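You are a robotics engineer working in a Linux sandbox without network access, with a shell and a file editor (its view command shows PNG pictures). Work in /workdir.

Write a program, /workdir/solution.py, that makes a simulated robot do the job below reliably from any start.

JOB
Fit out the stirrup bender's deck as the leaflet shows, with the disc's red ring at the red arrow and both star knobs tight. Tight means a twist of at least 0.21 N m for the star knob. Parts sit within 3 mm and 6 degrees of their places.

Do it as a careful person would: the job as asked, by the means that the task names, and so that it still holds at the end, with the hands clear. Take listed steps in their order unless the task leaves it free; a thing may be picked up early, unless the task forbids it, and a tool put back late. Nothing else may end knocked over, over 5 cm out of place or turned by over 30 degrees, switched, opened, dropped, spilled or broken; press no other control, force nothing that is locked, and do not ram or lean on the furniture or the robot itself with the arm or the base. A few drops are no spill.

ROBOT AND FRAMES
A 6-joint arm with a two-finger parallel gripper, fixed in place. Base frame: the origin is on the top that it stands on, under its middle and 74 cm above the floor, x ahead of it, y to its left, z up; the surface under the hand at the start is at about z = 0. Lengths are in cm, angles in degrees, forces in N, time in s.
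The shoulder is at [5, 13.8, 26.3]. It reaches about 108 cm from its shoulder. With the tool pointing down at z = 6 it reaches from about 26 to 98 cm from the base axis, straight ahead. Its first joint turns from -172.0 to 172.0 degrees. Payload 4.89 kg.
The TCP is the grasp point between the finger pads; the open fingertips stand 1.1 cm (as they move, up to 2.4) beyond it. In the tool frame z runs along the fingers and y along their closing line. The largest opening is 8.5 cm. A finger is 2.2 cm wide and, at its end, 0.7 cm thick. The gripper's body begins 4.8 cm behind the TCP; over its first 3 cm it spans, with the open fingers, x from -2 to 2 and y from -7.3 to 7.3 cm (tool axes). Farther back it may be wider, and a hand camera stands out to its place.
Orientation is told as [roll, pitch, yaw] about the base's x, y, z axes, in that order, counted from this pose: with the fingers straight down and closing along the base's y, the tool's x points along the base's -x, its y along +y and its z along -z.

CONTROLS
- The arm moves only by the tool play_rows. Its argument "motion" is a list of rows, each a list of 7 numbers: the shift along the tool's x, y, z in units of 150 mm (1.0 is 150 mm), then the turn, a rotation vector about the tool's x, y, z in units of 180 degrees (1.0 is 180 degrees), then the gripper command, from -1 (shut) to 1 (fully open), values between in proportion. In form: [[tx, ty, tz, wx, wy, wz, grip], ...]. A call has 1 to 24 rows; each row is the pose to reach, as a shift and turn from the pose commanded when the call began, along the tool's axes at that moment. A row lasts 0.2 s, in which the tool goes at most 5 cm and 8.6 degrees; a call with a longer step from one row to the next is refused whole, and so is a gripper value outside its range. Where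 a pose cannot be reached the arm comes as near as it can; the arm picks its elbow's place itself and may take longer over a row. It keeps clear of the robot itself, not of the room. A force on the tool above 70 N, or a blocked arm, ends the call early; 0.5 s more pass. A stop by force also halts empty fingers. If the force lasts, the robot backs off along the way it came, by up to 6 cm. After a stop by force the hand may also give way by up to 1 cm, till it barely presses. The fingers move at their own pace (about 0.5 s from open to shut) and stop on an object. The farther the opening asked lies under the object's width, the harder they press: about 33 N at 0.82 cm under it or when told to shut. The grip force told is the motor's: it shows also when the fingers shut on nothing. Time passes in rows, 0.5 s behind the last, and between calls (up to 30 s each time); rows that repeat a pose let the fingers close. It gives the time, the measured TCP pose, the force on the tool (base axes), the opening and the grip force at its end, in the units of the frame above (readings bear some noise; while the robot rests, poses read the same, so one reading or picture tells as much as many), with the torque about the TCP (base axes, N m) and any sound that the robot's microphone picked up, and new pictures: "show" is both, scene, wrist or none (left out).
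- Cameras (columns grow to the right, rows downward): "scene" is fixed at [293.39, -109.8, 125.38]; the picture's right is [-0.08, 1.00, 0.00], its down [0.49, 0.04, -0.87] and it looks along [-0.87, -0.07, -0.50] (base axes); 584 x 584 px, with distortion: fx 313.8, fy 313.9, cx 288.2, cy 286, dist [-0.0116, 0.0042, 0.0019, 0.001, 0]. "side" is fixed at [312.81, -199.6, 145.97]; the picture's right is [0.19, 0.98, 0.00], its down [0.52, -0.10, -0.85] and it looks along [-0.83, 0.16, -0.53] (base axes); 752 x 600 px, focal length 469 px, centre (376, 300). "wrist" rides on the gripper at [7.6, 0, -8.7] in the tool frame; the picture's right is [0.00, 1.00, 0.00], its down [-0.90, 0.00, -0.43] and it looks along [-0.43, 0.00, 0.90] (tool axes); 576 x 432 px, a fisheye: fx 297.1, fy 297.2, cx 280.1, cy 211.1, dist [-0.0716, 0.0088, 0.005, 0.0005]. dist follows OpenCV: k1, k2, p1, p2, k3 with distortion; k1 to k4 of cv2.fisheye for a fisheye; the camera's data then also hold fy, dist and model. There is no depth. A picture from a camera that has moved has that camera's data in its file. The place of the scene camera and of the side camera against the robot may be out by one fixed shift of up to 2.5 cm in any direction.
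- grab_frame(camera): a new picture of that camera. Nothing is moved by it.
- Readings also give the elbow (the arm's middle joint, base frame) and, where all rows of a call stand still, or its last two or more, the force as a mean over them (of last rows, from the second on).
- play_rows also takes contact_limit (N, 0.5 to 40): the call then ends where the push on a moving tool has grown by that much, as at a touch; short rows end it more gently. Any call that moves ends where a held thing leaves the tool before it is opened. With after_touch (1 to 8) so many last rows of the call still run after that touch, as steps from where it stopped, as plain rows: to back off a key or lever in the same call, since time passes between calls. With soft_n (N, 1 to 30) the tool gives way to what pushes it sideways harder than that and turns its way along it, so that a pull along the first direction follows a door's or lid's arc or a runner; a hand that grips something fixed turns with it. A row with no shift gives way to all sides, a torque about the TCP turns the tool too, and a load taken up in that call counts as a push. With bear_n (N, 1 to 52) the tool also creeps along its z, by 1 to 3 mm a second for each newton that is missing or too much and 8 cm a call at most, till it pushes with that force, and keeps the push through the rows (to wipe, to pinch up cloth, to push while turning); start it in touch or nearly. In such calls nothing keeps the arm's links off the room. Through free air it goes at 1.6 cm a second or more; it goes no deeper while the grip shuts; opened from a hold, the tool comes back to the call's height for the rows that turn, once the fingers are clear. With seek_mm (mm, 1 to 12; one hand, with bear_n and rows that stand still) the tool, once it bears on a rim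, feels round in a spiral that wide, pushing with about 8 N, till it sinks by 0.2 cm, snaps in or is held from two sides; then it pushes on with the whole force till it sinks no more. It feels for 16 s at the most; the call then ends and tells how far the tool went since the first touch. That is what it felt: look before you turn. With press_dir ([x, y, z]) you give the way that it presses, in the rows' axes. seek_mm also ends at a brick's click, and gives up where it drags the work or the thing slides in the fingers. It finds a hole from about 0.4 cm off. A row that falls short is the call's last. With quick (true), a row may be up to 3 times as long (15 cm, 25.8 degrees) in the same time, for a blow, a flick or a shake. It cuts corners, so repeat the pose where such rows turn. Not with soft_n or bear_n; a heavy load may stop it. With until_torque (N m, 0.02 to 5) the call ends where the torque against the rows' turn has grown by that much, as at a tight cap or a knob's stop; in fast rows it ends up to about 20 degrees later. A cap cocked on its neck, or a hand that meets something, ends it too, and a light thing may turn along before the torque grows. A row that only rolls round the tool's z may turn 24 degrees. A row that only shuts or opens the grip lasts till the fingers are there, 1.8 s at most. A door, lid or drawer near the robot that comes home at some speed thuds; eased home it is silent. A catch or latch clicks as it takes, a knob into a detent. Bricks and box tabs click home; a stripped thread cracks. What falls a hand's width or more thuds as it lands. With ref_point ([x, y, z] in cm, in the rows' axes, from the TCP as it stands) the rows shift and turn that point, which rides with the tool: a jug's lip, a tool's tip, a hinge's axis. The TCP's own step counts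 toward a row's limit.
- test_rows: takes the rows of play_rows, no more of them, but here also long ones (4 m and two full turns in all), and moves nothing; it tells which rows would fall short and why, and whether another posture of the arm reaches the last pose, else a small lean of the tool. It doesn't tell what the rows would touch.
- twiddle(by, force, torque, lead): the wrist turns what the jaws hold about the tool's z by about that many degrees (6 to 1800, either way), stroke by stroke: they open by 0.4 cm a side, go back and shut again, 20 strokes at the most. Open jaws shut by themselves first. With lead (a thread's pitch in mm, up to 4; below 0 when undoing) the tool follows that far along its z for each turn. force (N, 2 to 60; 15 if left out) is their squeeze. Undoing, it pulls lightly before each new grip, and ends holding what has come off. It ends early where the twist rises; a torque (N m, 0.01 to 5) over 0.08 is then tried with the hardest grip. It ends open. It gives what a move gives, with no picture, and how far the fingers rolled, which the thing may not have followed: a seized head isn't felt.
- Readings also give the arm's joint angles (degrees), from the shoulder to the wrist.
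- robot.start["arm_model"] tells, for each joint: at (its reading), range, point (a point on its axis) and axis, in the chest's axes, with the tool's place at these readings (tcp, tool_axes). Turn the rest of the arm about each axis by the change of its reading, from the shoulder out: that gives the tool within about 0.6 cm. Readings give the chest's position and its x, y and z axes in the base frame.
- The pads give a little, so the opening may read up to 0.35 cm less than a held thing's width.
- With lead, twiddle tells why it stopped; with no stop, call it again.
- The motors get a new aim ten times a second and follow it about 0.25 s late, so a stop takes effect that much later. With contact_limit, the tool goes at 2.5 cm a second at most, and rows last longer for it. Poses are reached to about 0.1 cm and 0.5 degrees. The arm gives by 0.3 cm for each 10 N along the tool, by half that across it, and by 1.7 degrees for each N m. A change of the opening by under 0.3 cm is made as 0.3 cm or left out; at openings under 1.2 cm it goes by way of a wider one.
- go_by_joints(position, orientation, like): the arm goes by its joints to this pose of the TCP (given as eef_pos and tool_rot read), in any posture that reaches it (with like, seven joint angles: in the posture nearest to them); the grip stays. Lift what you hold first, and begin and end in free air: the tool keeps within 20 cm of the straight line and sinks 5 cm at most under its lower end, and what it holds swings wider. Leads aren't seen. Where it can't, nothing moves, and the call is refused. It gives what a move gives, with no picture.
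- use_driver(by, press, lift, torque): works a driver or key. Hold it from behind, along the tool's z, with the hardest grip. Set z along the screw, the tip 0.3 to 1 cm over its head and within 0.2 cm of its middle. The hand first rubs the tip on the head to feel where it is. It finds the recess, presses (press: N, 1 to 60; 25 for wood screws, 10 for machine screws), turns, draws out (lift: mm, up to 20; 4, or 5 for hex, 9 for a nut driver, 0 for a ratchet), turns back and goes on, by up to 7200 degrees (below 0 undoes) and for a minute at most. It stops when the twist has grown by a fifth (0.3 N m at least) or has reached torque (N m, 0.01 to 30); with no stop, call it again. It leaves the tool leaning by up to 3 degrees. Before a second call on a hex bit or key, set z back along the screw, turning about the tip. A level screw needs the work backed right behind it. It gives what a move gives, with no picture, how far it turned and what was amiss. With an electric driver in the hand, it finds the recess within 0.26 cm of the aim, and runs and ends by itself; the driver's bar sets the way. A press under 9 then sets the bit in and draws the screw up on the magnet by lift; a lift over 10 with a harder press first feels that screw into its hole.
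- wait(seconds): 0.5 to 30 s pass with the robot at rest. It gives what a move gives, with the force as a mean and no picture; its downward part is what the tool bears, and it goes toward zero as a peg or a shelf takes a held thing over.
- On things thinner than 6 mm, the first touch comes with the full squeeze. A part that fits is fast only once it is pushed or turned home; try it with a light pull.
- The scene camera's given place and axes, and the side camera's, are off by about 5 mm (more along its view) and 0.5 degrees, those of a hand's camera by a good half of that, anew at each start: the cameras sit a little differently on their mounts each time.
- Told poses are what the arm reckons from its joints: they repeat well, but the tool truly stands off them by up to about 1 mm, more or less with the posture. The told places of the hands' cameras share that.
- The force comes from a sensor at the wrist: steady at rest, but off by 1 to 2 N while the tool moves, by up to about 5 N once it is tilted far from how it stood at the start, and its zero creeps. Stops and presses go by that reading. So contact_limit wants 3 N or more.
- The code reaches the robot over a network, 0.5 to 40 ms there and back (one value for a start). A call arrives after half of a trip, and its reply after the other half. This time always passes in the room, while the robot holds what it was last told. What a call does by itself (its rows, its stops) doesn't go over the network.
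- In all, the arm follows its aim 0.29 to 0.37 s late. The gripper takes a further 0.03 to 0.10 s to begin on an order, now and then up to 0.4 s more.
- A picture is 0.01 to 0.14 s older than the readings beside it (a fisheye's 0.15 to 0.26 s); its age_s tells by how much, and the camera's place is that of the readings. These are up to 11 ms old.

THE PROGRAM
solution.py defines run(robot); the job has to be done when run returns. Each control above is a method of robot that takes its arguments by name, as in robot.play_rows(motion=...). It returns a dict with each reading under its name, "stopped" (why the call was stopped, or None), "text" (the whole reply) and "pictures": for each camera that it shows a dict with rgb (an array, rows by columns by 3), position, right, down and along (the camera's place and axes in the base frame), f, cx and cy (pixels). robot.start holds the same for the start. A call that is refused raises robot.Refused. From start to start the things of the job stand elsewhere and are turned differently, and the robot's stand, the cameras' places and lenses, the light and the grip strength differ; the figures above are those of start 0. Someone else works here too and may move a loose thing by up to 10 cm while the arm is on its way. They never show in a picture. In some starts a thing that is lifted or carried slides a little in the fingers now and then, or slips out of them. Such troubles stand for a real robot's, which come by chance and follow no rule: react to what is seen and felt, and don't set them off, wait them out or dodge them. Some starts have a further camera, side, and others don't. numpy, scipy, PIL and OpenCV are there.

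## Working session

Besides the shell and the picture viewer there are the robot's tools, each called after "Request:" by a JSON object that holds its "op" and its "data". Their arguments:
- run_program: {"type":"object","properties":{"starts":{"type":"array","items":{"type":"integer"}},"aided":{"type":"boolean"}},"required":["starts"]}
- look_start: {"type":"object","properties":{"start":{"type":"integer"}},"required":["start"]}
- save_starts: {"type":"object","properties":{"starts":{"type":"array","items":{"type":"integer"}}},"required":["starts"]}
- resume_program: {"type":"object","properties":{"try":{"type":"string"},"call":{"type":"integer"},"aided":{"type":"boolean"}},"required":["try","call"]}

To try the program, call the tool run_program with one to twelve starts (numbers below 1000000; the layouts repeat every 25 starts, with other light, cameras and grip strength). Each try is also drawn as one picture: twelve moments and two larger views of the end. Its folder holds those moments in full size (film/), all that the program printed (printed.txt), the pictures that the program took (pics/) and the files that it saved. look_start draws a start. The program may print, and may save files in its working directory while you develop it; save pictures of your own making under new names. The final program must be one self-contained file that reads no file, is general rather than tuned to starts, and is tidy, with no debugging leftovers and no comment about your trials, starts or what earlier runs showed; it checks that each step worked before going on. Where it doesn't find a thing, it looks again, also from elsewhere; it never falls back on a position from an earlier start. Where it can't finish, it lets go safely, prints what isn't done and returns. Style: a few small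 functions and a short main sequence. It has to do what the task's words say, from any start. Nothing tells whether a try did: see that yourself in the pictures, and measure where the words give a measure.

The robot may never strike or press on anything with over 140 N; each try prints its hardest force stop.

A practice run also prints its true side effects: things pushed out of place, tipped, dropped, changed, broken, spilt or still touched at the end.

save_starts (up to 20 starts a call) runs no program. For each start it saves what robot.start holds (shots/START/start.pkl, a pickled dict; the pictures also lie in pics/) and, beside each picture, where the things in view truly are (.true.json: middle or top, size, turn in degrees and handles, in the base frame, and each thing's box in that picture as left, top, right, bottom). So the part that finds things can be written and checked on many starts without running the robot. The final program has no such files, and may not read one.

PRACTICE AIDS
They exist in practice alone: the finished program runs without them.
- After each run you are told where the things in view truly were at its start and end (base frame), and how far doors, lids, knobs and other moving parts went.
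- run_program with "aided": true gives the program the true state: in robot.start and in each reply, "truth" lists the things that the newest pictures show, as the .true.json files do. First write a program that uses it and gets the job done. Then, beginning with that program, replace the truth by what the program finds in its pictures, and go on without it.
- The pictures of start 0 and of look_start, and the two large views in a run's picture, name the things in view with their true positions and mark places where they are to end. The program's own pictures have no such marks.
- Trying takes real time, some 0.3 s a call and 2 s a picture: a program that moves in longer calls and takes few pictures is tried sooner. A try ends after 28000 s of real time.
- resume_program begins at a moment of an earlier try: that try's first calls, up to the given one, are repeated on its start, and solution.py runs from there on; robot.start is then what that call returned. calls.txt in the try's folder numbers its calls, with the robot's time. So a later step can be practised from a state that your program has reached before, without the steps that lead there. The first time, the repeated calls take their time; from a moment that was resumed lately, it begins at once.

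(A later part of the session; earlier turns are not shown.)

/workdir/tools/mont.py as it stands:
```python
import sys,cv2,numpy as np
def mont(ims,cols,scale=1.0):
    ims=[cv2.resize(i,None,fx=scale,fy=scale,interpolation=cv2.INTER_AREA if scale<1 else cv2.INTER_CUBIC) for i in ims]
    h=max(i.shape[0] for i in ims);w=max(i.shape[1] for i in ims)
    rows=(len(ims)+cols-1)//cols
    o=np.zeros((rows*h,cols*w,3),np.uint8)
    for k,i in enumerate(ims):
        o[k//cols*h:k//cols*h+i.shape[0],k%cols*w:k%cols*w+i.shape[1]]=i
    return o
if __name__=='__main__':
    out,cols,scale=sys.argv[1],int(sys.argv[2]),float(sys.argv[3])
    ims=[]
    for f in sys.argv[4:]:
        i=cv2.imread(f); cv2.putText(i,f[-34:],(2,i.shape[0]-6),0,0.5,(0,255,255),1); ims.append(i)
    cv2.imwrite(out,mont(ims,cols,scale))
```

```bash
cd /workdir && cat dev/f_arm.py dev/h_cell.py dev/k_grasp.py
```

```text
# ---------------------------------------------------------------- moving

class Trouble(Exception):
    """A step did not go as planned."""


def joints_of(reply):
    return np.delete(reply["joint angles"], 2)


class Arm:
    """Moves the tool through poses and keeps the latest readings."""

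    def __init__(self, robot):
        self.robot, self.reply, self.opening = robot, robot.start, WIDE
        self.aim = self.pose  # the pose last commanded, from which rows count

    @property
    def pose(self):
        roll, pitch, yaw = self.reply["tool_rot"]
        return shift(*self.reply["eef_pos"]) @ turn(z=yaw) @ turn(y=pitch) @ turn(x=roll) @ DOWN

    @property
    def joints(self):
        return joints_of(self.reply)

    @property
    def gap(self):
        return self.reply["finger_gap"]

    def rows(self, path):
        changes = inv(self.aim) @ np.array(path)
        return [np.r_[c[:3, 3] / 15, rotvec(c) / 180, 2 * self.opening / WIDE - 1].tolist() for c in changes]

    def can_follow(self, path):
        """Asks the robot whether it reaches all poses of a path."""
        path = [path[k] for k in np.unique(np.linspace(0, len(path) - 1, 24).astype(int))]
        rows = np.array(self.rows(path))
        for before, row in zip(rows, rows[1:]):
            if norm(row[3:6] - before[3:6]) > 1:
                row[3:6] *= 1 - 2 / norm(row[3:6])
        return "fall short" not in self.robot.test_rows(motion=rows.tolist())["text"]

    def play(self, path, **options):
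        """Goes along the poses; tells whether it got to their end."""
        for first in range(0, len(path), 20):
            stretch = path[first:first + 20]
            travelled = norm(stretch[-1][:3, 3] - self.aim[:3, 3])
            self.reply = self.robot.play_rows(motion=self.rows(stretch), **options)
            if self.reply["stopped"] or "out of reach" in self.reply["text"] or "bear_n" in options:
                self.aim = self.pose
                return False
            error = inv(stretch[-1]) @ self.pose
            self.aim = stretch[-1] @ nudge(0.25 * (travelled > 4) * np.r_[error[:3, 3], rotvec(error)])
        return True

    def follow(self, path, **options):
        if not self.play(path, **options):
            raise Trouble(self.reply["stopped"] or "a pose was out of reach")

    def go(self, goal, step=2.0, **options):
        self.follow(line(self.aim, goal, step), **options)

    def open_to(self, opening):
        if self.opening != opening:
            self.opening = opening
            self.play([self.aim] * 2)

    def twiddle(self, **options):
        self.reply = self.robot.twiddle(**options)
        self.aim, self.opening = self.pose, self.gap

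    def snapshot(self):
        self.play([self.aim], show="wrist")
        return self.reply


def joint_path(start, end):
    """Joint angles from start to end, eased in and out, in steps that one row can take."""
    count = 2
    while True:
        ease = (1 - np.cos(np.linspace(0, np.pi, count + 1))) / 4 + np.linspace(0, 0.5, count + 1)
        path = [links_at(start + (end - start) * share)[2] for share in ease]
        excess = max(max(norm(b[:3, 3] - a[:3, 3]) / 4, norm(rotvec(inv(a) @ b)) / 8) for a, b in zip(path, path[1:]))
        if excess <= 1:
            return path[1:]
        count = int(count * excess) + 1


# ---------------------------------------------------------------- the work cell

HEADROOM = 5.6  # over every loose part


class Cell:
    """The arm together with what is known of the bench."""

    def __init__(self, robot):
        self.arm, self.mount = Arm(robot), np.eye(4)
        self.deck = None
        self.held, self.width = None, 0.0  # the held part, in the tool frame, and its width between the fingers
        self.fixed, self.loose, self.screens, self.spots = [], [], STAND[:3], []

    def solids(self, but=None):
        return STAND + [solid for thing in self.fixed + self.loose if thing is not but for solid in thing.solids]

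    def missing(self):
        kinds = [thing.kind for thing in self.fixed + self.loose]
        return [kind for kind, count in STOCK.items() for _ in range(count - kinds.count(kind))]

    def holding(self):
        return self.held is not None and abs(self.arm.gap - self.width) < 0.45

    def load(self):
        """Points on the hand and on what it holds, in the tool frame."""
        return np.vstack(hand_blocks(self.arm.gap) + ([self.held.points] if self.held else []))

    def route(self, goal, detours=60):
        """A path through free air to a tool pose, or None."""
        points, solids = self.load(), self.solids() + [box(400, 400, -50, HEADROOM - 1)]
        start, end = self.arm.joints, joints_for(goal)
        if room_at(goal, points, solids) < 0:
            return None
        need = min(1.5, *(room_at(tool, points, solids) - 0.3 for tool in (self.arm.pose, goal)))
        chance = np.random.default_rng(0)
        for attempt in range(detours + 1):
            via = (start + end) / 2 + chance.normal((0, -4, -4, -8, 0, 0), 3 + attempt / 3)
            path = joint_path(start, via) + joint_path(via, end) if attempt else joint_path(start, end)
            if all(room_at(pose, points, solids) >= need for pose in path) and self.arm.can_follow(path):
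                return path[:-1] + [goal]
        return None

    def travel(self, goal):
        path = self.route(goal)
        if path is None:
            raise Trouble("there is no free way")
        self.arm.follow(path)

    def view_of(self, reply):
        return View(reply, self.mount, self.screens + arm_solids(joints_of(reply)))

    def look(self):
        return self.view_of(self.arm.snapshot())

    def look_down_on(self, point, distance):
        """A view of a point from as nearly straight above as the arm can get; None if it cannot get near."""
        points, solids, start = self.load(), self.solids(), self.arm.joints
        for slant, way in [(0, 0)] + list(product((15, 30, 45), range(0, 360, 45))):
            over = shift(*point) @ turn(z=bearing(point) + way) @ turn(y=slant) @ shift(z=distance * (1 + slant / 200))
            tools = [over @ turn(z=yaw) @ DOWN @ shift(*-CAMERA[:3, 3]) for yaw in range(0, 360, 20)]
            tools = [tool for tool in tools if room_at(tool, points, solids) > 1.5]
            for tool in sorted(tools, key=lambda tool: abs(joints_for(tool)[5] - start[5] / 2))[:3]:
                path = self.route(tool, 15)
                if path:
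                    self.arm.follow(path)
                    return self.look()
        return None

    def look_over(self, points, distance):
        self.arm.open_to(WIDE)
        return [view for view in (self.look_down_on(point, distance) for point in points) if view]

    def round_deck(self, places):
        return [apply(self.deck.pose, (x, y, 0)) for x, y in places]


def find_deck(cell):
    """Rises over everything on the bench and looks round until the deck is seen."""
    arm = cell.arm
    deck = spot_deck(cell.look())
    arm.go(shift(z=max(0.0, 34 - arm.pose[2, 3])) @ arm.pose)
    for reach, way in product((45, 65), (10, -35, -70, 45, -105, 80)):
        if deck:
            break
        path = cell.route(shift(SHOULDER[0]) @ turn(z=way) @ shift(reach, 0, 34) @ DOWN, 0)
        if path:
            arm.follow(path)
            deck = spot_deck(cell.look())
    if not deck:
        raise Trouble("the deck is not in sight")
    return deck


def measure_deck(cell, deck):
    """Looks at the deck from all sides, which fixes its pose and the camera's mount."""
    cell.fixed = [Thing(kind, deck.pose) for kind in (DECK, FITTINGS)]
    stations = [(0, 0, 34, 0), (0, 5, 30, 90), (0, 0, 13, 170), (-7, 0, 14, 90), (7, 0, 14, 90),
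                (7, 0, 11, 0), (0, 0, 13, -80), (0, 0, 13, -140)]
    views = []
    for x, y, z, yaw in stations:
        path = cell.route(deck.pose @ shift(x, y, z) @ turn(z=yaw) @ DOWN, 0)
        if path:
            cell.arm.follow(path)
            views.append(cell.look())
    if len(views) < 4:
        raise Trouble("the deck is out of reach")
    cell.deck, cell.mount, share = calibrate(deck, views)
    if share < 0.6:
        raise Trouble("the deck could not be measured")
    cell.fixed = [Thing(kind, cell.deck.pose) for kind in (DECK, FITTINGS)]
    return views


def spot_leaflet(area, others):
    """The leaflet, told by its white lower margin and the outline of its sheet, or None."""
    fits = [measure(Thing(LEAFLET, margin.pose @ turn(z=way) @ shift(along, -1)), area.views[-6:], within=1.5)
            for margin, _ in area.likely_places(LEAFLET_MARGIN, 0, 0, others, 2)
            for way, along in product((0, 180), range(-8, 9, 2))]
    if not fits:
        return None
    leaflet, share = measure(best_of(fits)[0], area.views)
    return leaflet if share > 0.35 else None


def find_leaflet(cell, views):
    """Finds the leaflet, the one tall thing to keep clear of, from above its height."""
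    for places in ([(-14, 16), (14, 16)], [(30, 20), (0, 22), (-30, 20), (0, -15)]):
        views = [cell.view_of(view.reply) for view in views] + cell.look_over(cell.round_deck(places), 41)
        leaflet = spot_leaflet(Area(views, cell.deck.pose, 50, 42), cell.solids())
        if leaflet:
            cell.fixed += [leaflet, Thing(LEAFLET_PROP, leaflet.pose)]
            cell.screens += leaflet.solids
            return [cell.view_of(view.reply) for view in views]
    raise Trouble("the leaflet is not in sight")


ROUNDS = ([(20, 14), (38, 12), (38, -12), (20, -15), (0, -17), (-20, -12), (-40, -6), (-42, 16), (-22, 14), (0, 15)],
          [(14, 0), (30, 24), (46, 0), (30, -20), (10, -22), (-12, -22), (-30, 2), (-52, 4), (-34, 26), (-14, 6)])


def take_stock(cell, area, fallen):
    for kind in cell.missing():
        thing = area.find(kind, cell.solids(), fallen and bool(kind.width))
        if thing:
            cell.loose.append(thing)


def survey(cell, views=(), fallen=False):
    """Looks over the whole bench for the things that are not accounted for, and notes its bare spots."""
    for places in ROUNDS:
        views = [*views, *cell.look_over(cell.round_deck(places), 32)]
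        area = Area(views, cell.deck.pose @ shift(y=5), 62, 40)
        take_stock(cell, area, fallen)
        cell.spots = area.bare_spots()
        if not cell.missing():
            return


def search_near(cell, point):
    """Looks round a point for what was moved or dropped there, then over the whole bench."""
    middle = shift(*point[:2])
    views = cell.look_over(apply(middle, [(0, 0, 0), (9, 0, 0), (0, 9, 0), (-9, 0, 0), (0, -9, 0)]), 26)
    for thing in [thing for thing in cell.loose if norm(thing.middle[:2] - point[:2]) < 14]:
        seen, share = measure(thing, nearest(views, thing.middle), cell.solids(but=thing))
        thing.pose = seen.pose
        if share < 0.33:
            cell.loose.remove(thing)
    if views:
        take_stock(cell, Area(views, middle, 24, 24), fallen=True)
    if any(kind.width for kind in cell.missing()):
        survey(cell, views, fallen=True)


# ---------------------------------------------------------------- choosing a grasp

SLACK = 1.1  # the fingers open this much wider than a part
LIFT = 8.0
RAKE_GAP = 4.0


@dataclass
class Grasp:
    pick: np.ndarray  # the tool's pose
    held: Thing  # the part in the tool frame, once the fingers are shut
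    width: float
    cost: float


def alike(thing):
    """All poses in which a part fills the same space."""
    kind, flips = thing.kind, [np.eye(4)]
    if kind in (WASHER, BAR, FEED_ROLLER, SLEEVE, PIN_ROLLER):
        flips.append(kind.solids[0].pose @ turn(x=180) @ inv(kind.solids[0].pose))
    every = kind.repeat if kind.repeat > 90 else 15
    return [thing.pose @ flip @ turn(z=angle) for flip in flips for angle in range(0, 360, every)]


def holds_of(kind):
    """The ways to hold a part: the fingertips' pose in its frame, the width between them and a cost."""
    tilts = [turn(y=tilt) @ DOWN for tilt in (*range(-170, 181, 10), -135, -45, 45, 135)]
    spins, offsets = ((90, 270), (0, -1.5, 1.5)) if kind is BAR else (range(0, 360, 15), (0,))
    for spin, tilt, along in product(spins, tilts, offsets):
        yield shift(0, along, kind.grip) @ turn(z=spin) @ tilt, kind.width, 20 * abs(along)
    if len(kind.tilts) > 1:
        length = Thing(kind, np.eye(4)).points[:, 2].max()
        for end, tilt, aside in product((90, -90), tilts, (0, -0.7, 0.7)):
            yield shift(z=length / 2) @ turn(x=end) @ tilt @ shift(aside), length, 40 + 10 * abs(aside)


def grasps_of(thing):
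    """The grasps that get a fair bite of a part and keep the fingers over the level it lies on."""
    kind, level = thing.kind, thing.points[:, 2].min()
    core = apply(thing.pose, np.outer(kind.grip + kind.depth * np.linspace(-0.8, 0.8, 9), (0, 0, 1)))
    for (hold, width, cost), depth in product(holds_of(kind), (1, 0.6, 0.3, -0.2)):
        tips = thing.pose @ hold @ shift(z=depth * kind.depth)
        if tips[2, 2] < -0.6:
            rise = max(0.0, level + 0.06 - tips[2, 3] + abs(tips[2, :2]) @ (1.1, width / 2 + 1.25))
            x, _, z = apply(inv(shift(z=rise) @ tips), core).T
            if np.minimum(1.1 - abs(x), -z).max() > 0.22:
                pick = shift(z=rise) @ tips @ shift(z=-tip_reach(width))
                yield Grasp(pick, Thing(kind, inv(pick) @ thing.pose), width, cost + 50 * (1 - depth) + 10 * rise)


def way_out(tool, rise=LIFT):
    """From a grasp: a short way straight up, then back along the fingers."""
    lifted = shift(z=1.5) @ tool
    return [lifted, lifted @ shift(z=-(rise - 1.5) / max(0.5, -tool[2, 2]))]


def strain(path, width, solids):
    """How much a way is disliked: for leaning, for tight room and for a twisted wrist."""
    hand, room = np.vstack(hand_blocks(width + SLACK) + hand_blocks(width)[:2]), 1.0
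    for tool in path:
        room = min(room, room_at(tool, hand, solids))
        if room < 0.02 or apply(tool, hand)[:, 2].min() < 0:
            return np.inf
    return lean(path[0]) + 25 * (1 - room) ** 4 + abs(joints_for(path[0])[5]) / 30


def plan_move(thing, goals, solids, most_lean):
    """The best grasp that takes a thing to one of the goal poses, and that goal; None if there is none."""
    best, lowest, known, goals = None, np.inf, {}, np.array(goals)
    for grasp in sorted(grasps_of(thing), key=lambda grasp: grasp.cost + lean(grasp.pick)):
        places = goals @ inv(grasp.held.pose)
        places = places[places[:, 2, 2] < -np.cos(np.radians(most_lean))]
        if not len(places) or grasp.cost + lean(grasp.pick) + min(map(lean, places)) >= lowest:
            continue
        lifted, out = way_out(grasp.pick)
        cost = grasp.cost + strain([grasp.pick, lifted, *line(lifted, out, 3)], grasp.width, solids)
        for place in places:
            if cost + lean(place) < lowest:
                key = (place.round(2) + 0).tobytes()
                if key not in known:
                    known[key] = strain([shift(z=rise) @ place for rise in (0, 2, LIFT)], grasp.width, solids)
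                if cost + known[key] < lowest:
                    best, lowest = (grasp, place @ grasp.held.pose), cost + known[key]
    return best


def plan_aside(thing, spots, solids):
    """A move to a roomy, handy spot that leaves the thing upright or, failing that, on its side; or None."""
    kind, spots = thing.kind, np.reshape(spots, (-1, 3))
    dislike = (abs(norm((spots - SHOULDER)[:, :2], axis=1) - 52) + np.maximum(abs(bearing(spots)), 60)
               + 0.3 * norm(spots - thing.middle, axis=1) - 3 * np.minimum(clearance(spots, solids), 12))
    for tilt in [tilt for tilt in kind.tilts if tilt == 0 or 80 < tilt < 100]:
        for spot in spots[np.argsort(dislike)[:12:6]]:
            lying = [Thing(kind, shift(*spot) @ turn(z=bearing(spot) + 90 + way) @ turn(y=tilt)).resting()
                     for way in range(0, 360, 45 if kind.repeat > 90 else 180 if tilt else 360)]
            move = plan_move(thing, [pose for goal in lying for pose in alike(goal)], solids, 52)
            if move:
                return move
    return None


def plan_rake(thing, solids):
    """Tool poses between which the fingertips draw a thing away from the robot's stand; or None."""
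    ways = sorted((heading(thing.pose) + side for side in (0, 180)),
                  key=lambda way: -np.cos(np.radians(way - bearing(thing.middle))))
    frame = shift(*thing.middle[:2]) @ turn(z=ways[0] if thing.kind is BAR else bearing(thing.middle))
    x, _, z = apply(inv(frame), thing.solids[0].edges()).T
    for length, slant, flip in product((12, 9, 6), (20, 30, 40, 45, 50, 55), (0, 180)):
        behind = (x - z * np.tan(np.radians(slant))).min() - 0.4
        tips = frame @ shift(behind, 0, 0.3) @ turn(y=slant) @ shift(-1.1) @ turn(z=flip) @ DOWN
        start, pull = tips @ shift(z=-tip_reach(RAKE_GAP)), shift(*(length * frame[:3, 0]))
        path = [*line(start, pull @ start, 1), *way_out(start), *way_out(pull @ start)]
        if (np.isfinite(strain([start] + path, RAKE_GAP - SLACK, solids))
                and all(clearance(apply(step, thing.points), solids).min() > 0.3 for step in line(np.eye(4), pull, 1))):
            return start, pull @ start
    return None
```

```bash
cd /workdir && cat dev/m_job.py dev/x_dev.py dev/y_main.py
```

```text
# ---------------------------------------------------------------- handling a part

def locate(cell, kind):
    """A loose part of a kind, measured from above, and that view. It is searched for if it is not in place."""
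    for _ in range(4):
        things = [thing for thing in cell.loose if thing.kind is kind]
        if not things:
            survey(cell, fallen=True)
            continue
        thing = things[-1]
        views = cell.look_over([thing.middle], 19)
        seen, share = measure(thing, views, cell.solids(but=thing), 0.4)
        if share > 0.28 or not traces_of(thing, views):
            thing.pose = seen.pose
            return thing, views
        lose(cell, thing)
    raise Trouble(f"no {kind.name} was found")


def lose(cell, thing):
    cell.loose = [other for other in cell.loose if other is not thing]
    search_near(cell, thing.middle)


def pick_up(cell, thing, views, grasp):
    """Takes a part, after a last look from just over it."""
    arm = cell.arm
    cell.travel(way_out(grasp.pick)[1])
    arm.open_to(grasp.width + SLACK)
    arm.go(way_out(grasp.pick, 4)[1], 0.5, contact_limit=8)
    late, others = cell.look(), cell.solids(but=thing)
    seen, share = measure(thing, [late], others)
    if share < 0.25:
        raise Trouble(f"the {thing.kind.name} is no longer where it was")
    if norm(seen.middle - thing.middle) < 0.25:
        seen, _ = measure(seen, views + [late], others, 0)
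    pick = seen.pose @ inv(thing.pose) @ grasp.pick
    lifted, out = way_out(pick)
    arm.play(line(arm.aim, lifted, 0.5) + line(lifted, pick, 0.3), contact_limit=6)
    short = (inv(pick) @ arm.pose)[2, 3]
    if short < -0.3:
        raise Trouble(f"the fingers met something on the way to the {thing.kind.name}")
    arm.open_to(grasp.width + 0.25)
    arm.open_to(0)
    if abs(arm.gap - grasp.width) > 0.4:
        raise Trouble(f"the fingers missed the {thing.kind.name}")
    cell.held, cell.width = Thing(thing.kind, shift(z=-short) @ grasp.held.pose), grasp.width
    cell.loose.remove(thing)
    arm.go(lifted, 0.5, contact_limit=25)
    arm.go(out, 1)
    check_hold(cell)


def check_hold(cell):
    """Looks at the part in the fingers and notes how it has slid or swung there."""
    arm, kind = cell.arm, cell.held.kind
    views = [View(arm.snapshot(), cell.mount)]
    if not cell.holding():
        raise Trouble(f"the {kind.name} slipped out")
    thing = Thing(kind, arm.pose @ cell.held.pose)
    frame = shift(*apply(thing.pose, (0, 0, kind.grip))) @ turn(z=heading(arm.pose @ turn(z=90)) - 90)
    for swings in ((0,), (0, -7, 7, -14, 14, -21, 21)):
        seen, share = best_of(
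            measure(Thing(kind, frame @ turn(y=swing) @ shift(z=-drop) @ inv(frame) @ thing.pose), views,
                    within=0, spread=(0.05, 0.05, 0.3, 0.2, 2.5, 0.2), frame=frame)
            for swing, drop in product(swings, np.arange(-0.25, kind.depth + 1.1, 0.25)))
        if share > 0.45:
            break
    slid = norm(seen.middle - thing.middle) > 0.2 or norm(rotvec(inv(thing.pose) @ seen.pose)) > 2.5
    if slid and share > max(0.3, 0.08 + measure(thing, views, within=0, spread=(0.05, 0.05, 0.03, 0.2, 0.3, 0.2))[1]):
        cell.held = Thing(kind, inv(arm.pose) @ seen.pose)


def lower(cell, goal, entry):
    """Brings the held part over a goal pose and down until it bears."""
    arm = cell.arm
    height = max(entry + 3, LIFT - 1 - Thing(cell.held.kind, goal).points[:, 2].min())
    cell.travel(shift(z=height) @ goal @ inv(cell.held.pose))
    check_hold(cell)
    place = goal @ inv(cell.held.pose)
    arm.go(shift(z=entry + 2) @ place, 0.5, contact_limit=8)
    if arm.play(line(arm.aim, shift(z=entry + 0.5) @ place, 0.4), contact_limit=5):
        arm.play(line(arm.aim, shift(z=-0.5) @ place, 0.12), contact_limit=5)


def height_over(cell, goal):
    return (cell.arm.pose @ cell.held.pose - goal)[2, 3]


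def insert(cell, goal, entry):
    """Lowers the held part into its seat, feeling for the way in if it lands on the rim."""
    arm = cell.arm
    for seek in (2, 4):
        lower(cell, goal, entry)
        if height_over(cell, goal) > 0.3:
            arm.play([arm.aim] * 6, bear_n=10, seek_mm=seek, press_dir=(-arm.aim[2, :3]).tolist())
        if height_over(cell, goal) > 0.3:
            check_hold(cell)
        if height_over(cell, goal) <= 0.3:
            return
        arm.go(shift(z=3) @ arm.aim, 0.5, contact_limit=25)
    raise Trouble(f"the {cell.held.kind.name} does not go in")


def let_go(cell):
    """Opens the fingers a little and draws them up out of everything."""
    arm, cell.held = cell.arm, None
    if arm.opening == 0:
        arm.open_to(min(WIDE, arm.gap + SLACK))
    rise = LIFT + 4 - arm.pose[2, 3]
    for tool in way_out(arm.aim, max(5.5, rise)) if rise > 0 else []:
        arm.play(line(arm.aim, tool, 1))


def rake_out(cell, thing):
    """Draws a part that lies too near the robot's stand out into the open."""
    arm, stroke = cell.arm, plan_rake(thing, cell.solids(but=thing))
    if not stroke:
        raise Trouble(f"the fingers cannot get at the {thing.kind.name}")
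    start, end = stroke
    cell.travel(way_out(start)[1])
    arm.open_to(RAKE_GAP)
    for tool in (way_out(start)[0], start):
        arm.go(tool, 0.5, contact_limit=8)
    arm.go(end, 0.5, contact_limit=25)
    let_go(cell)
    thing.pose = end @ inv(start) @ thing.pose
    lose(cell, thing)


def set_aside(cell, thing, views):
    """Puts a part down at a handier spot, or in a handier way."""
    move = plan_aside(thing, cell.spots, cell.solids(but=thing))
    if not move:
        return rake_out(cell, thing)
    grasp, goal = move
    pick_up(cell, thing, views, grasp)
    lower(cell, goal, 0)
    let_go(cell)
    cell.loose.append(Thing(thing.kind, goal))


def free_hand(cell):
    """Puts down what the fingers still hold, on bare bench if there is a way, and draws back."""
    arm = cell.arm
    if cell.holding():
        arm.play(line(arm.aim, shift(z=max(0.0, 14 - arm.pose[2, 3])) @ arm.aim, 0.5), contact_limit=25)
        here = arm.aim @ cell.held.pose
        roomy = [spot for spot in cell.spots if clearance(spot, cell.solids()) > 9]
        for spot in sorted(roomy, key=lambda spot: norm(spot - here[:3, 3]))[:40:4]:
            path = cell.route(shift(*(spot - here[:3, 3])[:2]) @ arm.aim, 10)
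            if path:
                arm.play(path)
                break
    if cell.holding():
        drop = apply(arm.aim, cell.load())[:, 2].min() + 0.5
        arm.play(line(arm.aim, shift(z=-drop) @ arm.aim, 0.3), contact_limit=5)
    where = apply(arm.pose, (0, 0, 1))
    let_go(cell)
    return where


# ---------------------------------------------------------------- the job

@dataclass
class Seat:
    kind: Kind
    pose: np.ndarray  # in the deck's frame
    entry: float  # how far above that the part first meets its counterpart


SEATS = [Seat(WASHER, shift(0, 0, 3), 1.3),
         Seat(DISC, shift(0, 0, 3.4), 0.9),
         *(Seat(BAR, shift(7.6 * side, 0, 3), 2.4) for side in SIDES),
         *(Seat(KNOB, shift(7.6 * side, 6.2, 4.6), 0.8) for side in SIDES),
         *(Seat(FEED_ROLLER, shift(13.7 * side, 0, 3.58) @ turn(x=90), 1.4) for side in SIDES),
         Seat(PEG, shift(0, 6.4, 1.5), 1.5),
         Seat(SLEEVE, shift(0, 0, 4.8), 3.6),
         *(Seat(PIN, shift(x, -3.3, 3.5), 1.2) for x in (0, -7.6)),
         *(Seat(PIN_ROLLER, shift(x, -3.3, 4.8), 3.35) for x in (0, -7.6))]
KNOB_TORQUE, KNOB_PITCH = 0.33, 1.25  # N m, mm


def screw_on(cell, goal, entry):
    """Stands the held knob on its stud and turns it until it is tight."""
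    arm = cell.arm
    lower(cell, shift(z=entry) @ goal, 0)
    if not cell.holding() or abs(height_over(cell, goal) - entry) > 0.35 or lean(arm.pose) > 4:
        raise Trouble("the star knob does not stand square on its stud")
    for _ in range(6):
        arm.twiddle(by=1800, force=15, torque=KNOB_TORQUE, lead=KNOB_PITCH)
        if "torque asked" in (arm.reply["stopped"] or ""):
            return
    cell.held = None
    raise Trouble("the star knob does not tighten")


def is_seated(cell, part, views):
    """Whether the views show a part in its seat."""
    seen, share = measure(part, views, cell.solids(but=part), 0.65)
    return share > 0.3 and norm(seen.middle - part.middle) < 0.4


def in_the_way(cell, seated):
    """A loose part that a seated one would pen in, or None."""
    return next((thing for thing in cell.loose if thing.kind.width and thing.kind is not seated.kind
                 and clearance(thing.points, seated.solids).min() < 2), None)


def fit_part(cell, seat):
    """Fills a seat. After any trouble it frees the hand, finds the part anew and starts over."""
    seated = Thing(seat.kind, cell.deck.pose @ seat.pose)
    for _ in range(10):
        blocker = in_the_way(cell, seated)
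        cell.loose.sort(key=lambda thing: thing is blocker)
        thing, views = locate(cell, blocker.kind if blocker else seat.kind)
        try:
            move = not blocker and plan_move(thing, alike(seated), cell.solids(but=thing), 2 if seat.kind is KNOB else 25)
            if not move:
                set_aside(cell, thing, views)
                continue
            grasp, goal = move
            pick_up(cell, thing, views, grasp)
            (screw_on if seat.kind is KNOB else insert)(cell, goal, seat.entry)
            let_go(cell)
            if not is_seated(cell, seated, [cell.look()]):
                raise Trouble(f"the {seat.kind.name} is not in its seat")
            cell.fixed.append(seated)
            return
        except (Trouble, cell.arm.robot.Refused) as trouble:
            print(f"{seat.kind.name}: {trouble}; looking again")
            cell.loose = [other for other in cell.loose if other is not thing]
            search_near(cell, free_hand(cell))
    raise Trouble(f"the {seat.kind.name} could not be fitted")


def unseated(cell):
    """The names of the fitted parts that a last look from above does not show in their seats."""
    views = cell.look_over(cell.round_deck([(-9, 0), (9, 0), (0, -10)]), 27)
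    return [part.kind.name for part in cell.fixed
            if part.kind.width and part.kind is not WASHER and not is_seated(cell, part, views)]


def run(robot):
    cell, to_do = Cell(robot), list(SEATS)
    try:
        views = measure_deck(cell, find_deck(cell))
        survey(cell, find_leaflet(cell, views))
        while to_do:
            fit_part(cell, to_do[0])
            to_do.pop(0)
        doubtful = unseated(cell)
        print(f"Not seen in place: {', '.join(doubtful)}" if doubtful else "The deck is fitted out and both knobs are tight.")
    except (Trouble, robot.Refused) as trouble:
        free_hand(cell)
        print(f"Stopped: {trouble}. Not fitted: {', '.join(seat.kind.name for seat in to_do) or 'nothing'}")
import pickle, time
np.set_printoptions(suppress=True, precision=2, linewidth=170)
class Recorder:
    def __init__(s, robot):
        s._r = robot; s.start = robot.start; s.Refused = robot.Refused; s.log = []; s.n = 0; s.truth = robot.start.get('truth')
    def __getattr__(s, name):
        def call(**k):
            r = getattr(s._r, name)(**k); s.n += 1
            e = {a: b for a, b in r.items() if a != 'pictures'}; e['name'] = name; e['args'] = k; e['n'] = s.n
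            if r.get('pictures'):
                e['pic'] = {a: b for a, b in r['pictures']['wrist'].items() if a != 'rgb'}; s.truth = r.get('truth')
            s.log.append(e)
            return r
        return call
    def save(s, **k): pickle.dump(dict(log=s.log, **k), open('log.pkl', 'wb'))
KEYS = ('t', 'eef_pos', 'tool_rot', 'force', 'mean force', 'ft_torque', 'finger_gap', 'gripper_force', 'joint angles', 'elbow', 'chest position', 'chest axes', "joints allow a turn about the tool's z of")
KINDS = {'thrust washer': WASHER, 'bending disc': DISC, 'centre sleeve': SLEEVE, 'angle stop peg': PEG, 'small pin bar': BAR, 'collar pin': PIN,
         'pin roller': PIN_ROLLER, 'feed roller': FEED_ROLLER, 'star knob': KNOB, 'washer rest': WASHER_REST, 'pin holder': HOLDER, 'roller rest': ROLLER_REST,
         'bending deck leaflet': LEAFLET}
def true_thing(t):
    k = KINDS[t['name']]; P = shift(*t['centre'][:2], t['foot_top_z'][0]) @ turn(z=t['yaw'])
    if k is FEED_ROLLER: P = shift(*t['centre']) @ turn(z=t['yaw']) @ turn(x=90)
    if k is LEAFLET: P = P @ shift(0, -9.65)
    return Thing(k, P)
def true_things(log):
    T = {(t['name'], tuple(t['centre'])): t for e in log for t in e.get('truth') or [] if t['name'] in KINDS}
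    out = []
    for t in map(true_thing, T.values()):
        out = [o for o in out if o.kind is not t.kind or norm(o.middle - t.middle) > 1] + [t]
    return out

import traceback
DEV = dict(robot=None, cell=None, lines=[], events=[])
def dlog(*a): DEV['lines'].append(f"[{DEV['robot'].n}] " + ' '.join(str(x) for x in a))
def brief(x):
    c = DEV['cell']
    if isinstance(x, Thing): return f"{x.kind.name}@{apply(inv(c.deck.pose), x.middle).round(2)}t{np.degrees(np.arccos(x.pose[2, 2].clip(-1, 1))):.0f}" if c.deck else x.kind.name
    if isinstance(x, Grasp): return f"grasp(l{lean(x.pick):.0f} w{x.width:.1f} c{x.cost:.0f})"
    if isinstance(x, Kind): return x.name
    if isinstance(x, Seat): return x.kind.name
    if isinstance(x, tuple): return ' '.join(brief(y) for y in x)
    if isinstance(x, (bool, np.bool_, type(None))): return str(x)
    if isinstance(x, (float, np.floating)): return f'{x:.2f}'
    return ''
def truth_near(thing):
    T = sorted([t for t in DEV['robot'].truth or [] if KINDS.get(t['name']) is thing.kind], key=lambda t: norm(t['centre'] - thing.middle))
    z = Thing(thing.kind, np.eye(4)).points[:, 2]
    return f"true-est {(T[0]['centre'] - apply(thing.pose, (0, 0, (z.min() + z.max()) / 2))).round(2)} tilt {T[0]['tilt']}" if T else ''
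def traced(name, f):
    def g(*a, **k):
        t0 = time.time()
        try: r = f(*a, **k)
        except Trouble as e: dlog(name, brief(a), 'RAISED', e); raise
        c = DEV['cell']; extra = ''
        if name in ('check_hold', 'lower', 'insert') and c.held:
            t = Thing(c.held.kind, c.arm.pose @ c.held.pose); extra = brief(t) + ' ' + (truth_near(t) if name == 'check_hold' else '')
        if name == 'locate': extra = truth_near(r[0])
        if name == 'find' and r: extra = truth_near(r) if a[-1] is True else ''
        dlog(name, brief(a), '->', brief(r) if r is not None or 'plan' in name or name == 'find' else '', extra, f'{time.time() - t0:.0f}s')
        return r
    return g
for _n in 'locate plan_move plan_aside plan_rake pick_up check_hold lower insert screw_on is_seated free_hand search_near survey find_leaflet measure_deck fit_part rake_out'.split():
    globals()[_n] = traced(_n, globals()[_n])
Area.find = traced('find', Area.find)
_stock = take_stock
def take_stock(cell, area, fallen):
    pack = lambda things: [(t.kind.name, t.pose) for t in things]
    ev = dict(n=DEV['robot'].n, t=[v.reply['t'] for v in area.views], frame=area.frame, shape=area.grid.shape, fixed=pack(cell.fixed), loose=pack(cell.loose), fallen=fallen)
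    _stock(cell, area, fallen); ev['after'] = pack(cell.loose); DEV['events'].append(ev)
_init = Cell.__init__
def _cell_init(self, robot): _init(self, robot); DEV['cell'] = self
Cell.__init__ = _cell_init
_run = run
def verdict(robot, cell):
    T = {}
    for e in [e for e in robot.log if 'pic' in e][-3:]:
        for t in e.get('truth') or []: T[t['name'], tuple(t['centre'])] = t
    if not T: return
    bad = []; worst = 0
    for s in SEATS:
        th = Thing(s.kind, cell.deck.pose @ s.pose); z = Thing(s.kind, np.eye(4)).points[:, 2]; c = apply(th.pose, (0, 0, (z.min() + z.max()) / 2))
        e = min([norm(t['centre'] - c) for t in T.values() if KINDS.get(t['name']) is s.kind], default=0 if s.kind is WASHER else 99)
        if e > 0.3: bad.append((s.kind.name, round(float(e), 2)))
        else: worst = max(worst, e)
    print('VERDICT', bad or 'ok', round(worst, 2))
def run(robot):
    robot = DEV['robot'] = Recorder(robot); t0 = time.time()
    try: _run(robot)
    except Exception: print(traceback.format_exc()[-600:]); dlog(traceback.format_exc())
    cell = DEV['cell']
    robot.save(deck=cell.deck.pose if cell.deck else None, mount=cell.mount, events=DEV['events'], survey=DEV['events'][0]['n'] if DEV['events'] else None)
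    open('dev.txt', 'w').write('\n'.join(' '.join(l.split()) for l in DEV['lines']) + '\n')
    print(f'{time.time() - t0:.0f}s', robot.n, 'calls')
    if cell.deck: verdict(robot, cell)
```

```bash
cd /workdir && cat tools/lib.py; cat dev/build.sh tools/par.sh; ls runs/011_start17 | head; cut -c1-170 runs/011_start17/dev.txt | grep -v "^\[[0-9]*\] find" | sed -n 1,200p
```

```text
import sys,glob,pickle,time
sys.path.insert(0,'/workdir/tools')
from mont import mont
for _f in sorted(glob.glob('/workdir/dev/[a-w]_*.py')): exec(compile(open(_f).read(),_f,'exec'))
np.set_printoptions(suppress=True,precision=3,linewidth=170)
def crop(view,thing,size=300,others=(),half=None,label=''):
    c=view.project(thing.middle[None])[0]; tr=Trace(view,thing,others); px=tr.pixels(inv(view.pose)@thing.pose)
    h=half or (max(20,abs(px-c).max()*1.3) if len(px) else 60); s=size/2/h
    M=np.array([[s,0,size/2-s*c[0]],[0,s,size/2-s*c[1]]])
    im=cv2.warpAffine(np.asarray(view.lens['rgb'])[...,::-1],M,(size,size),flags=cv2.INTER_CUBIC)
    for p in (px-c)*s+size/2: cv2.circle(im,tuple(np.int32(p*16)),16,(255,0,255),-1,cv2.LINE_AA,4)
    cv2.putText(im,label,(2,14),0,.5,(0,0,0),3);cv2.putText(im,label,(2,14),0,.5,(255,255,255),1)
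    return im
exec(open('/workdir/dev/x_dev.py').read())
import json,os
def load(run):
    run=glob.glob(f'/workdir/runs/{run}')[0]
    d=pickle.load(open(run+'/log.pkl','rb')); fs=sorted(glob.glob(run+'/pics/*_wrist.png'),key=lambda f:int(os.path.basename(f).split('_')[0]))[1:]
    pics=[e for e in d['log'] if 'pic' in e]
    if len(fs)!=len(pics): print('picture count',len(fs),len(pics))
    for e,f in zip(pics,fs): e['file']=f
    d['pics']=[e for e in pics if 'file' in e]; return d
def reply_of(e): return dict(e,pictures={'wrist':dict(e['pic'],rgb=cv2.imread(e['file'])[...,::-1])})
def view_of(d,e,screens=None):
    return View(reply_of(e),d['mount'],[] if screens is None else screens+STAND[:3]+arm_solids(np.delete(e['joint angles'],2)))
def show(run,a,b,cols=3,scale=1,out='tmp/a.png'):
    d=load(run); ims=[]
    for e in d['pics']:
        if a<=e['n']<=b: i=cv2.imread(e['file']); cv2.putText(i,str(e['n']),(4,420),0,.7,(0,255,255),2); ims.append(i)
    cv2.imwrite(out,mont(ims,cols,scale))
def calls(run,a,b):
    for e in load(run)['log']:
        if a<=e['n']<=b and 'eef_pos' in e: print(e['n'],e['t'],e['name'][:4],len(e['args'].get('motion',[])),e['eef_pos'],e['tool_rot'],'F',e['force'],'M',e['ft_torque'],e['finger_gap'],e['gripper_force'],'PIC' if 'pic' in e else '',[l[:90] for l in e['text'].split('\n') if l.split(':')[0] not in KEYS] or '')
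RUNS=['009_start0']+[f'010_start{s}' for s in range(1,13)]
def survey_of(run,sheet=True):
    d=load(run); n=d.get('survey') or 10**9
    ps=[e for e in d['pics'] if e['n']<=n]
    things=true_things([e for e in d['log'] if e['n']<=n])
    sheet=[t for t in things if t.kind is LEAFLET][0].solids[:1] if sheet else []
    return d,[view_of(d,e,sheet) for e in ps],things
#!/bin/bash
cd /workdir; cat dev/[a-w]_*.py dev/x_dev.py dev/y_$1.py > solution.py; python3 -m py_compile solution.py
#!/bin/bash
# run a test script on all logged runs, on both cores
cd /workdir; export OMP_NUM_THREADS=1 OPENBLAS_NUM_THREADS=1
S=$1; shift; R=(${@:-009_start0 010_start1 010_start2 010_start3 010_start4 010_start5 010_start6 010_start7 010_start8 010_start9 010_start10 010_start11 010_start12 008_start17})
H=$(( (${#R[@]}+1)/2 ))
python3 $S ${R[@]:0:$H} > tmp/o1.txt 2>&1 &
python3 $S ${R[@]:$H} > tmp/o2.txt 2>&1
wait; cat tmp/o1.txt tmp/o2.txt
calls.txt
dev.txt
film
film.png
log.pkl
pics
printed.txt
solution.py
[26] measure_deck deck@[-0.12 -0.07 1.5 ]t0 -> 20s
[63] survey -> 101s
[66] locate thrust washer -> thrust washer@[-21.4 15.6 1.36]t0 true-est [ 0. -0.04 0.03] tilt 0 12s
[66] plan_move thrust washer@[-21.4 15.6 1.36]t0 -> grasp(l0 w4.6 c0) 1s
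[76] pick_up thrust washer@[-21.4 15.6 1.36]t0 grasp(l0 w4.6 c0) RAISED stopped in row 3: the held thing left the tool; the commanded pose is now the measured one
[79] free_hand -> 2s
[95] search_near -> 15s
[98] locate thrust washer -> thrust washer@[-17.18 14.9 0.17]t0 true-est [-0.02 -0.03 0.03] tilt 0 3s
[98] plan_move thrust washer@[-17.18 14.9 0.17]t0 -> grasp(l0 w4.6 c0) 0s
[109] check_hold -> thrust washer@[-17.17 14.91 8.1 ]t0 true-est [-0.03 -0.04 -0. ] tilt 0 2s
[109] pick_up thrust washer@[-17.18 14.9 0.17]t0 grasp(l0 w4.6 c0) -> 13s
[112] check_hold -> thrust washer@[0. 0.02 7.46]t0 true-est [-0.08 -0.02 0.04] tilt 0 2s
[115] lower 1.30 -> thrust washer@[0.03 0.04 3.16]t0 13s
[115] insert 1.30 -> thrust washer@[0.03 0.04 3.16]t0 13s
[119] is_seated thrust washer@[0. 0. 3.18]t0 -> True 0s
[119] fit_part thrust washer -> 72s
[123] locate bending disc -> bending disc@[ -4.88 -21.32 0.58]t0 true-est [0.03 0.01 0.07] tilt 0 3s
[123] plan_move bending disc@[ -4.88 -21.32 0.58]t0 -> grasp(l10 w1.6 c0) 1s
[134] check_hold -> bending disc@[ -4.5 -22.32 8.56]t0 true-est [-0.04 0.01 0.19] tilt 0 1s
[134] pick_up bending disc@[ -4.88 -21.32 0.58]t0 grasp(l10 w1.6 c0) -> 12s
[138] check_hold -> bending disc@[0. 0.02 7.87]t0 true-est [ 0.02 -0.01 0.18] tilt 0 1s
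[141] lower 0.90 -> bending disc@[-0.05 -0.02 3.86]t0 11s
[141] insert 0.90 -> bending disc@[-0.05 -0.02 3.86]t0 11s
[145] is_seated bending disc@[ 0. -0. 3.98]t0 -> True 0s
[145] fit_part bending disc -> 29s
[149] locate pin bar -> pin bar@[-35.19 -8.1 0.79]t0 true-est [0.02 0.04 0.01] tilt 0 3s
[149] plan_move pin bar@[-35.19 -8.1 0.79]t0 -> None 0s
[149] plan_move pin bar@[-35.19 -8.1 0.79]t0 -> None 0s
[149] plan_move pin bar@[-35.19 -8.1 0.79]t0 -> None 0s
[149] plan_aside pin bar@[-35.19 -8.1 0.79]t0 -> None 0s
[149] plan_rake pin bar@[-35.19 -8.1 0.79]t0 -> 0s
[153] rake_out pin bar@[-35.19 -8.1 0.79]t0 RAISED a pose was out of reach
[155] free_hand -> 1s
[171] search_near -> 18s
[174] locate pin bar -> pin bar@[-39.57 -3.12 0.78]t0 true-est [-0. 0.06 0.02] tilt 0 4s
[174] plan_move pin bar@[-39.57 -3.12 0.78]t0 -> None 0s
[174] plan_move pin bar@[-39.57 -3.12 0.78]t0 -> grasp(l30 w2.2 c3) 0s
[174] plan_aside pin bar@[-39.57 -3.12 0.78]t0 -> grasp(l30 w2.2 c3) 0s
[185] check_hold -> pin bar@[-43.23 -2.5 8.72]t0 true-est [0.05 0.04 0.07] tilt 0 2s
[185] pick_up pin bar@[-39.57 -3.12 0.78]t0 grasp(l30 w2.2 c3) -> 13s
[189] check_hold -> pin bar@[ 15.94 -22.97 7.72]t0 true-est [ 0.01 -0.01 0.09] tilt 0 1s
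[192] lower -> pin bar@[ 16.03 -22.99 0.77]t0 17s
[199] locate pin bar -> pin bar@[ 15.98 -22.97 0.8 ]t0 true-est [-0.03 -0.01 0. ] tilt 0 2s
[199] plan_move pin bar@[ 15.98 -22.97 0.8 ]t0 -> grasp(l0 w2.2 c0) 0s
[210] check_hold -> pin bar@[ 16. -23.01 8.56]t0 true-est [ 0.05 -0.07 0.04] tilt 0 1s
[210] pick_up pin bar@[ 15.98 -22.97 0.8 ]t0 grasp(l0 w2.2 c0) -> 13s
[213] check_hold -> pin bar@[-7.57 -0.08 9.33]t0 true-est [-0.01 0.06 0.07] tilt 0 2s
[217] lower 2.40 -> pin bar@[-7.62 -0.04 3.77]t0 15s
[217] insert 2.40 -> pin bar@[-7.62 -0.04 3.77]t0 15s
[221] is_seated pin bar@[-7.6 0. 3.8]t0 -> True 0s
[221] fit_part pin bar -> 100s
[225] locate pin bar -> pin bar@[-36.17 19.35 0.78]t0 true-est [ 0.06 -0.01 0.01] tilt 0 3s
[225] plan_move pin bar@[-36.17 19.35 0.78]t0 -> grasp(l0 w2.2 c0) 0s
[236] check_hold -> pin bar@[-36.12 19.37 8.81]t0 true-est [0.01 0.07 0.08] tilt 0 2s
[236] pick_up pin bar@[-36.17 19.35 0.78]t0 grasp(l0 w2.2 c0) -> 14s
[239] check_hold -> pin bar@[ 7.65 -0. 9.18]t0 true-est [-0.03 0.01 0.02] tilt 0 2s
[243] lower 2.40 -> pin bar@[ 7.62 -0.01 3.78]t0 18s
[243] insert 2.40 -> pin bar@[ 7.62 -0.01 3.78]t0 18s
[247] is_seated pin bar@[7.6 0. 3.8]t0 -> True 0s
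[247] fit_part pin bar -> 37s
[251] locate star knob -> star knob@[47.77 1.13 1.55]t0 true-est [ 0.05 -0.07 0.01] tilt 0 3s
[251] plan_move star knob@[47.77 1.13 1.55]t0 -> grasp(l0 w3.2 c0) 1s
[262] check_hold -> star knob@[47.71 1.17 9.57]t0 true-est [ 0.11 -0. -0.01] tilt 0 1s
[262] pick_up star knob@[47.77 1.13 1.55]t0 grasp(l0 w3.2 c0) -> 10s
[265] check_hold -> star knob@[-7.58 6.17 9.88]t0 true-est [ 0.09 0.01 -0.03] tilt 0 1s
[268] lower -> star knob@[-7.64 6.17 6.91]t0 10s
[271] screw_on 0.80 -> 126s
[274] is_seated star knob@[-7.6 6.2 6.15]t0 -> True 0s
[274] fit_part star knob -> 143s
[279] locate star knob -> star knob@[ 43.19 -11.52 1.55]t0 true-est [ 0.05 -0.02 0.01] tilt 0 4s
[279] plan_move star knob@[ 43.19 -11.52 1.55]t0 -> grasp(l0 w3.2 c0) 1s
[290] check_hold -> star knob@[ 43.16 -11.42 9.17]t0 true-est [-0.03 -0.01 0.09] tilt 0 1s
[290] pick_up star knob@[ 43.19 -11.52 1.55]t0 grasp(l0 w3.2 c0) -> 10s
[293] check_hold -> star knob@[7.55 6.16 9.94]t0 true-est [ 0.07 -0.05 0.11] tilt 1 2s
[296] lower -> star knob@[7.59 6.22 6.86]t0 9s
[299] screw_on 0.80 -> 129s
[302] is_seated star knob@[7.6 6.2 6.15]t0 -> True 0s
[302] fit_part star knob -> 146s
[306] locate feed roller -> feed roller@[21.65 11.81 1.79]t90 true-est [ 0.05 -0.08 0.01] tilt 11 3s
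[306] plan_move feed roller@[21.65 11.81 1.79]t90 -> grasp(l0 w2.0 c0) 0s
[317] check_hold -> feed roller@[21.68 11.78 9.76]t90 true-est [ 0.02 -0.05 0.04] tilt 11 1s
[317] pick_up feed roller@[21.65 11.81 1.79]t90 grasp(l0 w2.0 c0) -> 10s
[320] check_hold -> feed roller@[-13.67 -0.06 7.96]t90 true-est [-0.01 0.04 0.03] tilt 11 2s
[323] lower 1.40 -> feed roller@[-13.63 -0.05 3.62]t90 10s
[323] insert 1.40 -> feed roller@[-13.63 -0.05 3.62]t90 10s
[327] is_seated feed roller@[-13.7 -0. 3.58]t90 -> True 0s
[327] fit_part feed roller -> 26s
[331] locate feed roller -> feed roller@[23.06 16.65 1.78]t90 true-est [ 0.03 -0.12 0.02] tilt 11 3s
[331] plan_move feed roller@[23.06 16.65 1.78]t90 -> grasp(l0 w2.0 c0) 0s
[342] check_hold -> feed roller@[23.04 16.63 9.83]t90 true-est [0.05 0. 0.07] tilt 11 1s
[342] pick_up feed roller@[23.06 16.65 1.78]t90 grasp(l0 w2.0 c0) -> 10s
[345] check_hold -> feed roller@[13.67 0.02 7.99]t90 true-est [0.05 0.1 0.01] tilt 11 1s
[348] lower 1.40 -> feed roller@[13.68 0.06 3.58]t90 9s
[348] insert 1.40 -> feed roller@[13.68 0.06 3.58]t90 9s
[352] is_seated feed roller@[13.7 0. 3.58]t90 -> True 0s
[352] fit_part feed roller -> 25s
[356] locate stop peg -> stop peg@[ 33.4 -11.5 2.86]t0 true-est [ 0.04 -0.06 0.1 ] tilt 0 3s
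[356] plan_move stop peg@[ 33.4 -11.5 2.86]t0 -> grasp(l0 w1.4 c0) 1s
[367] check_hold -> stop peg@[ 33.41 -11.53 10.91]t0 true-est [ 0.03 -0.02 0.04] tilt 0 1s
[367] pick_up stop peg@[ 33.4 -11.5 2.86]t0 grasp(l0 w1.4 c0) -> 11s
[370] check_hold -> stop peg@[0. 6.44 9.85]t0 true-est [0.01 0.05 0.09] tilt 1 1s
[373] lower 1.50 -> stop peg@[0.02 6.42 4.35]t0 9s
[373] insert 1.50 -> stop peg@[0.02 6.42 4.35]t0 9s
[377] is_seated stop peg@[0. 6.4 4.35]t0 -> True 0s
[377] fit_part stop peg -> 26s
[381] locate centre sleeve -> centre sleeve@[-12.9 17.09 1.26]t0 true-est [-0. -0.01 0.03] tilt 0 3s
[381] plan_move centre sleeve@[-12.9 17.09 1.26]t0 -> grasp(l0 w3.0 c0) 1s
[392] check_hold -> centre sleeve@[-12.94 17.01 9.18]t0 true-est [ 0.03 -0.03 0.01] tilt 0 2s
[392] pick_up centre sleeve@[-12.9 17.09 1.26]t0 grasp(l0 w3.0 c0) -> 11s
[395] check_hold -> centre sleeve@[ 0.03 0.02 12.66]t0 true-est [-0.01 -0.02 0.03] tilt 0 1s
[398] lower 3.60 -> centre sleeve@[0. 0. 9.37]t0 8s
[399] insert 3.60 -> centre sleeve@[0.02 0.08 5.94]t0 24s
[403] is_seated centre sleeve@[0. 0. 6.08]t0 -> True 0s
[403] fit_part centre sleeve -> 41s
[407] locate collar pin -> collar pin@[ 1.78 -9.99 2.32]t0 true-est [ 0.15 -0.01 0.08] tilt 0 2s
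[407] plan_move collar pin@[ 1.78 -9.99 2.32]t0 -> grasp(l0 w0.9 c0) 0s
[418] check_hold -> collar pin@[ 1.88 -10.06 10.34]t0 true-est [ 0.05 0.06 -0.04] tilt 0 1s
[418] pick_up collar pin@[ 1.78 -9.99 2.32]t0 grasp(l0 w0.9 c0) -> 11s
[422] check_hold -> collar pin@[ 0.03 -2.95 9.38]t16 true-est [-0. -0.45 0.72] tilt 0 2s
[425] lower 1.20 -> collar pin@[ 0.01 -3.23 6.18]t0 12s
[427] check_hold -> collar pin@[-0.02 -3.22 4.92]t1 true-est [ 0.05 -0.29 1.98] tilt 19 2s
[427] insert 1.20 -> collar pin@[-0.02 -3.22 4.92]t1 39s
[431] is_seated collar pin@[ 0. -3.3 5.83]t0 -> False 0s
[431] free_hand -> 0s
[447] search_near -> 21s
[450] locate collar pin -> collar pin@[-10.97 5.02 0.67]t94 true-est [11.18 -7.74 5.92] tilt 39 6s
[450] plan_move collar pin@[-10.97 5.02 0.67]t94 -> None 0s
[450] plan_move collar pin@[-10.97 5.02 0.67]t94 -> None 0s
[450] plan_move collar pin@[-10.97 5.02 0.67]t94 -> None 0s
[450] plan_move collar pin@[-10.97 5.02 0.67]t94 -> None 1s
[450] plan_move collar pin@[-10.97 5.02 0.67]t94 -> None 1s
[450] plan_aside collar pin@[-10.97 5.02 0.67]t94 -> None 2s
[450] plan_rake collar pin@[-10.97 5.02 0.67]t94 -> None 0s
[450] rake_out collar pin@[-10.97 5.02 0.67]t94 RAISED the fingers cannot get at the collar pin
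[452] free_hand -> 2s
[467] search_near -> 23s
[470] locate collar pin -> collar pin@[ 9.55 -7.47 0.68]t94 true-est [-9.31 4.78 5.92] tilt 39 7s
[470] plan_move collar pin@[ 9.55 -7.47 0.68]t94 -> None 0s
[470] plan_move collar pin@[ 9.55 -7.47 0.68]t94 -> None 0s
[470] plan_move collar pin@[ 9.55 -7.47 0.68]t94 -> None 0s
[470] plan_move collar pin@[ 9.55 -7.47 0.68]t94 -> None 1s
[470] plan_move collar pin@[ 9.55 -7.47 0.68]t94 -> None 1s
[470] plan_aside collar pin@[ 9.55 -7.47 0.68]t94 -> None 2s
[470] plan_rake collar pin@[ 9.55 -7.47 0.68]t94 -> None 0s
[470] rake_out collar pin@[ 9.55 -7.47 0.68]t94 RAISED the fingers cannot get at the collar pin
[472] free_hand -> 2s
[487] search_near -> 20s
[490] locate collar pin -> collar pin@[ 5.14 -9.06 3.83]t0 true-est [-4.91 6.36 2.78] tilt 39 6s
[490] plan_move collar pin@[ 5.14 -9.06 3.83]t0 -> grasp(l0 w0.9 c0) 1s
[495] pick_up collar pin@[ 5.14 -9.06 3.83]t0 grasp(l0 w0.9 c0) RAISED the collar pin is no longer where it was
[497] free_hand -> 1s
[513] search_near -> 24s
[531] search_near -> 22s
[534] locate collar pin -> collar pin@[4.23 9.04 3.82]t0 true-est [ -4.02 -11.74 2.78] tilt 39 36s
[534] plan_move collar pin@[4.23 9.04 3.82]t0 -> grasp(l0 w0.9 c0) 1s
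[539] pick_up collar pin@[4.23 9.04 3.82]t0 grasp(l0 w0.9 c0) RAISED the collar pin is no longer where it was
[541] free_hand -> 1s
[557] search_near -> 24s
[575] search_near -> 21s
[593] search_near -> 20s
[596] locate collar pin -> collar pin@[ 4.06 -8.19 3.21]t16 true-est [-3.83 5.49 3.39] tilt 39 58s
[596] plan_move collar pin@[ 4.06 -8.19 3.21]t16 -> grasp(l16 w0.9 c20) 2s
[601] pick_up collar pin@[ 4.06 -8.19 3.21]t16 grasp(l16 w0.9 c20) RAISED the collar pin is no longer where it was
[603] free_hand -> 1s
[619] search_near -> 21s
[637] search_near -> 20s
[655] search_near -> 21s
[673] search_near -> 21s
[691] search_near -> 20s
[691] locate collar pin RAISED no collar pin was found
[691] fit_part collar pin RAISED no collar pin was found
[691] free_hand -> 0s
```

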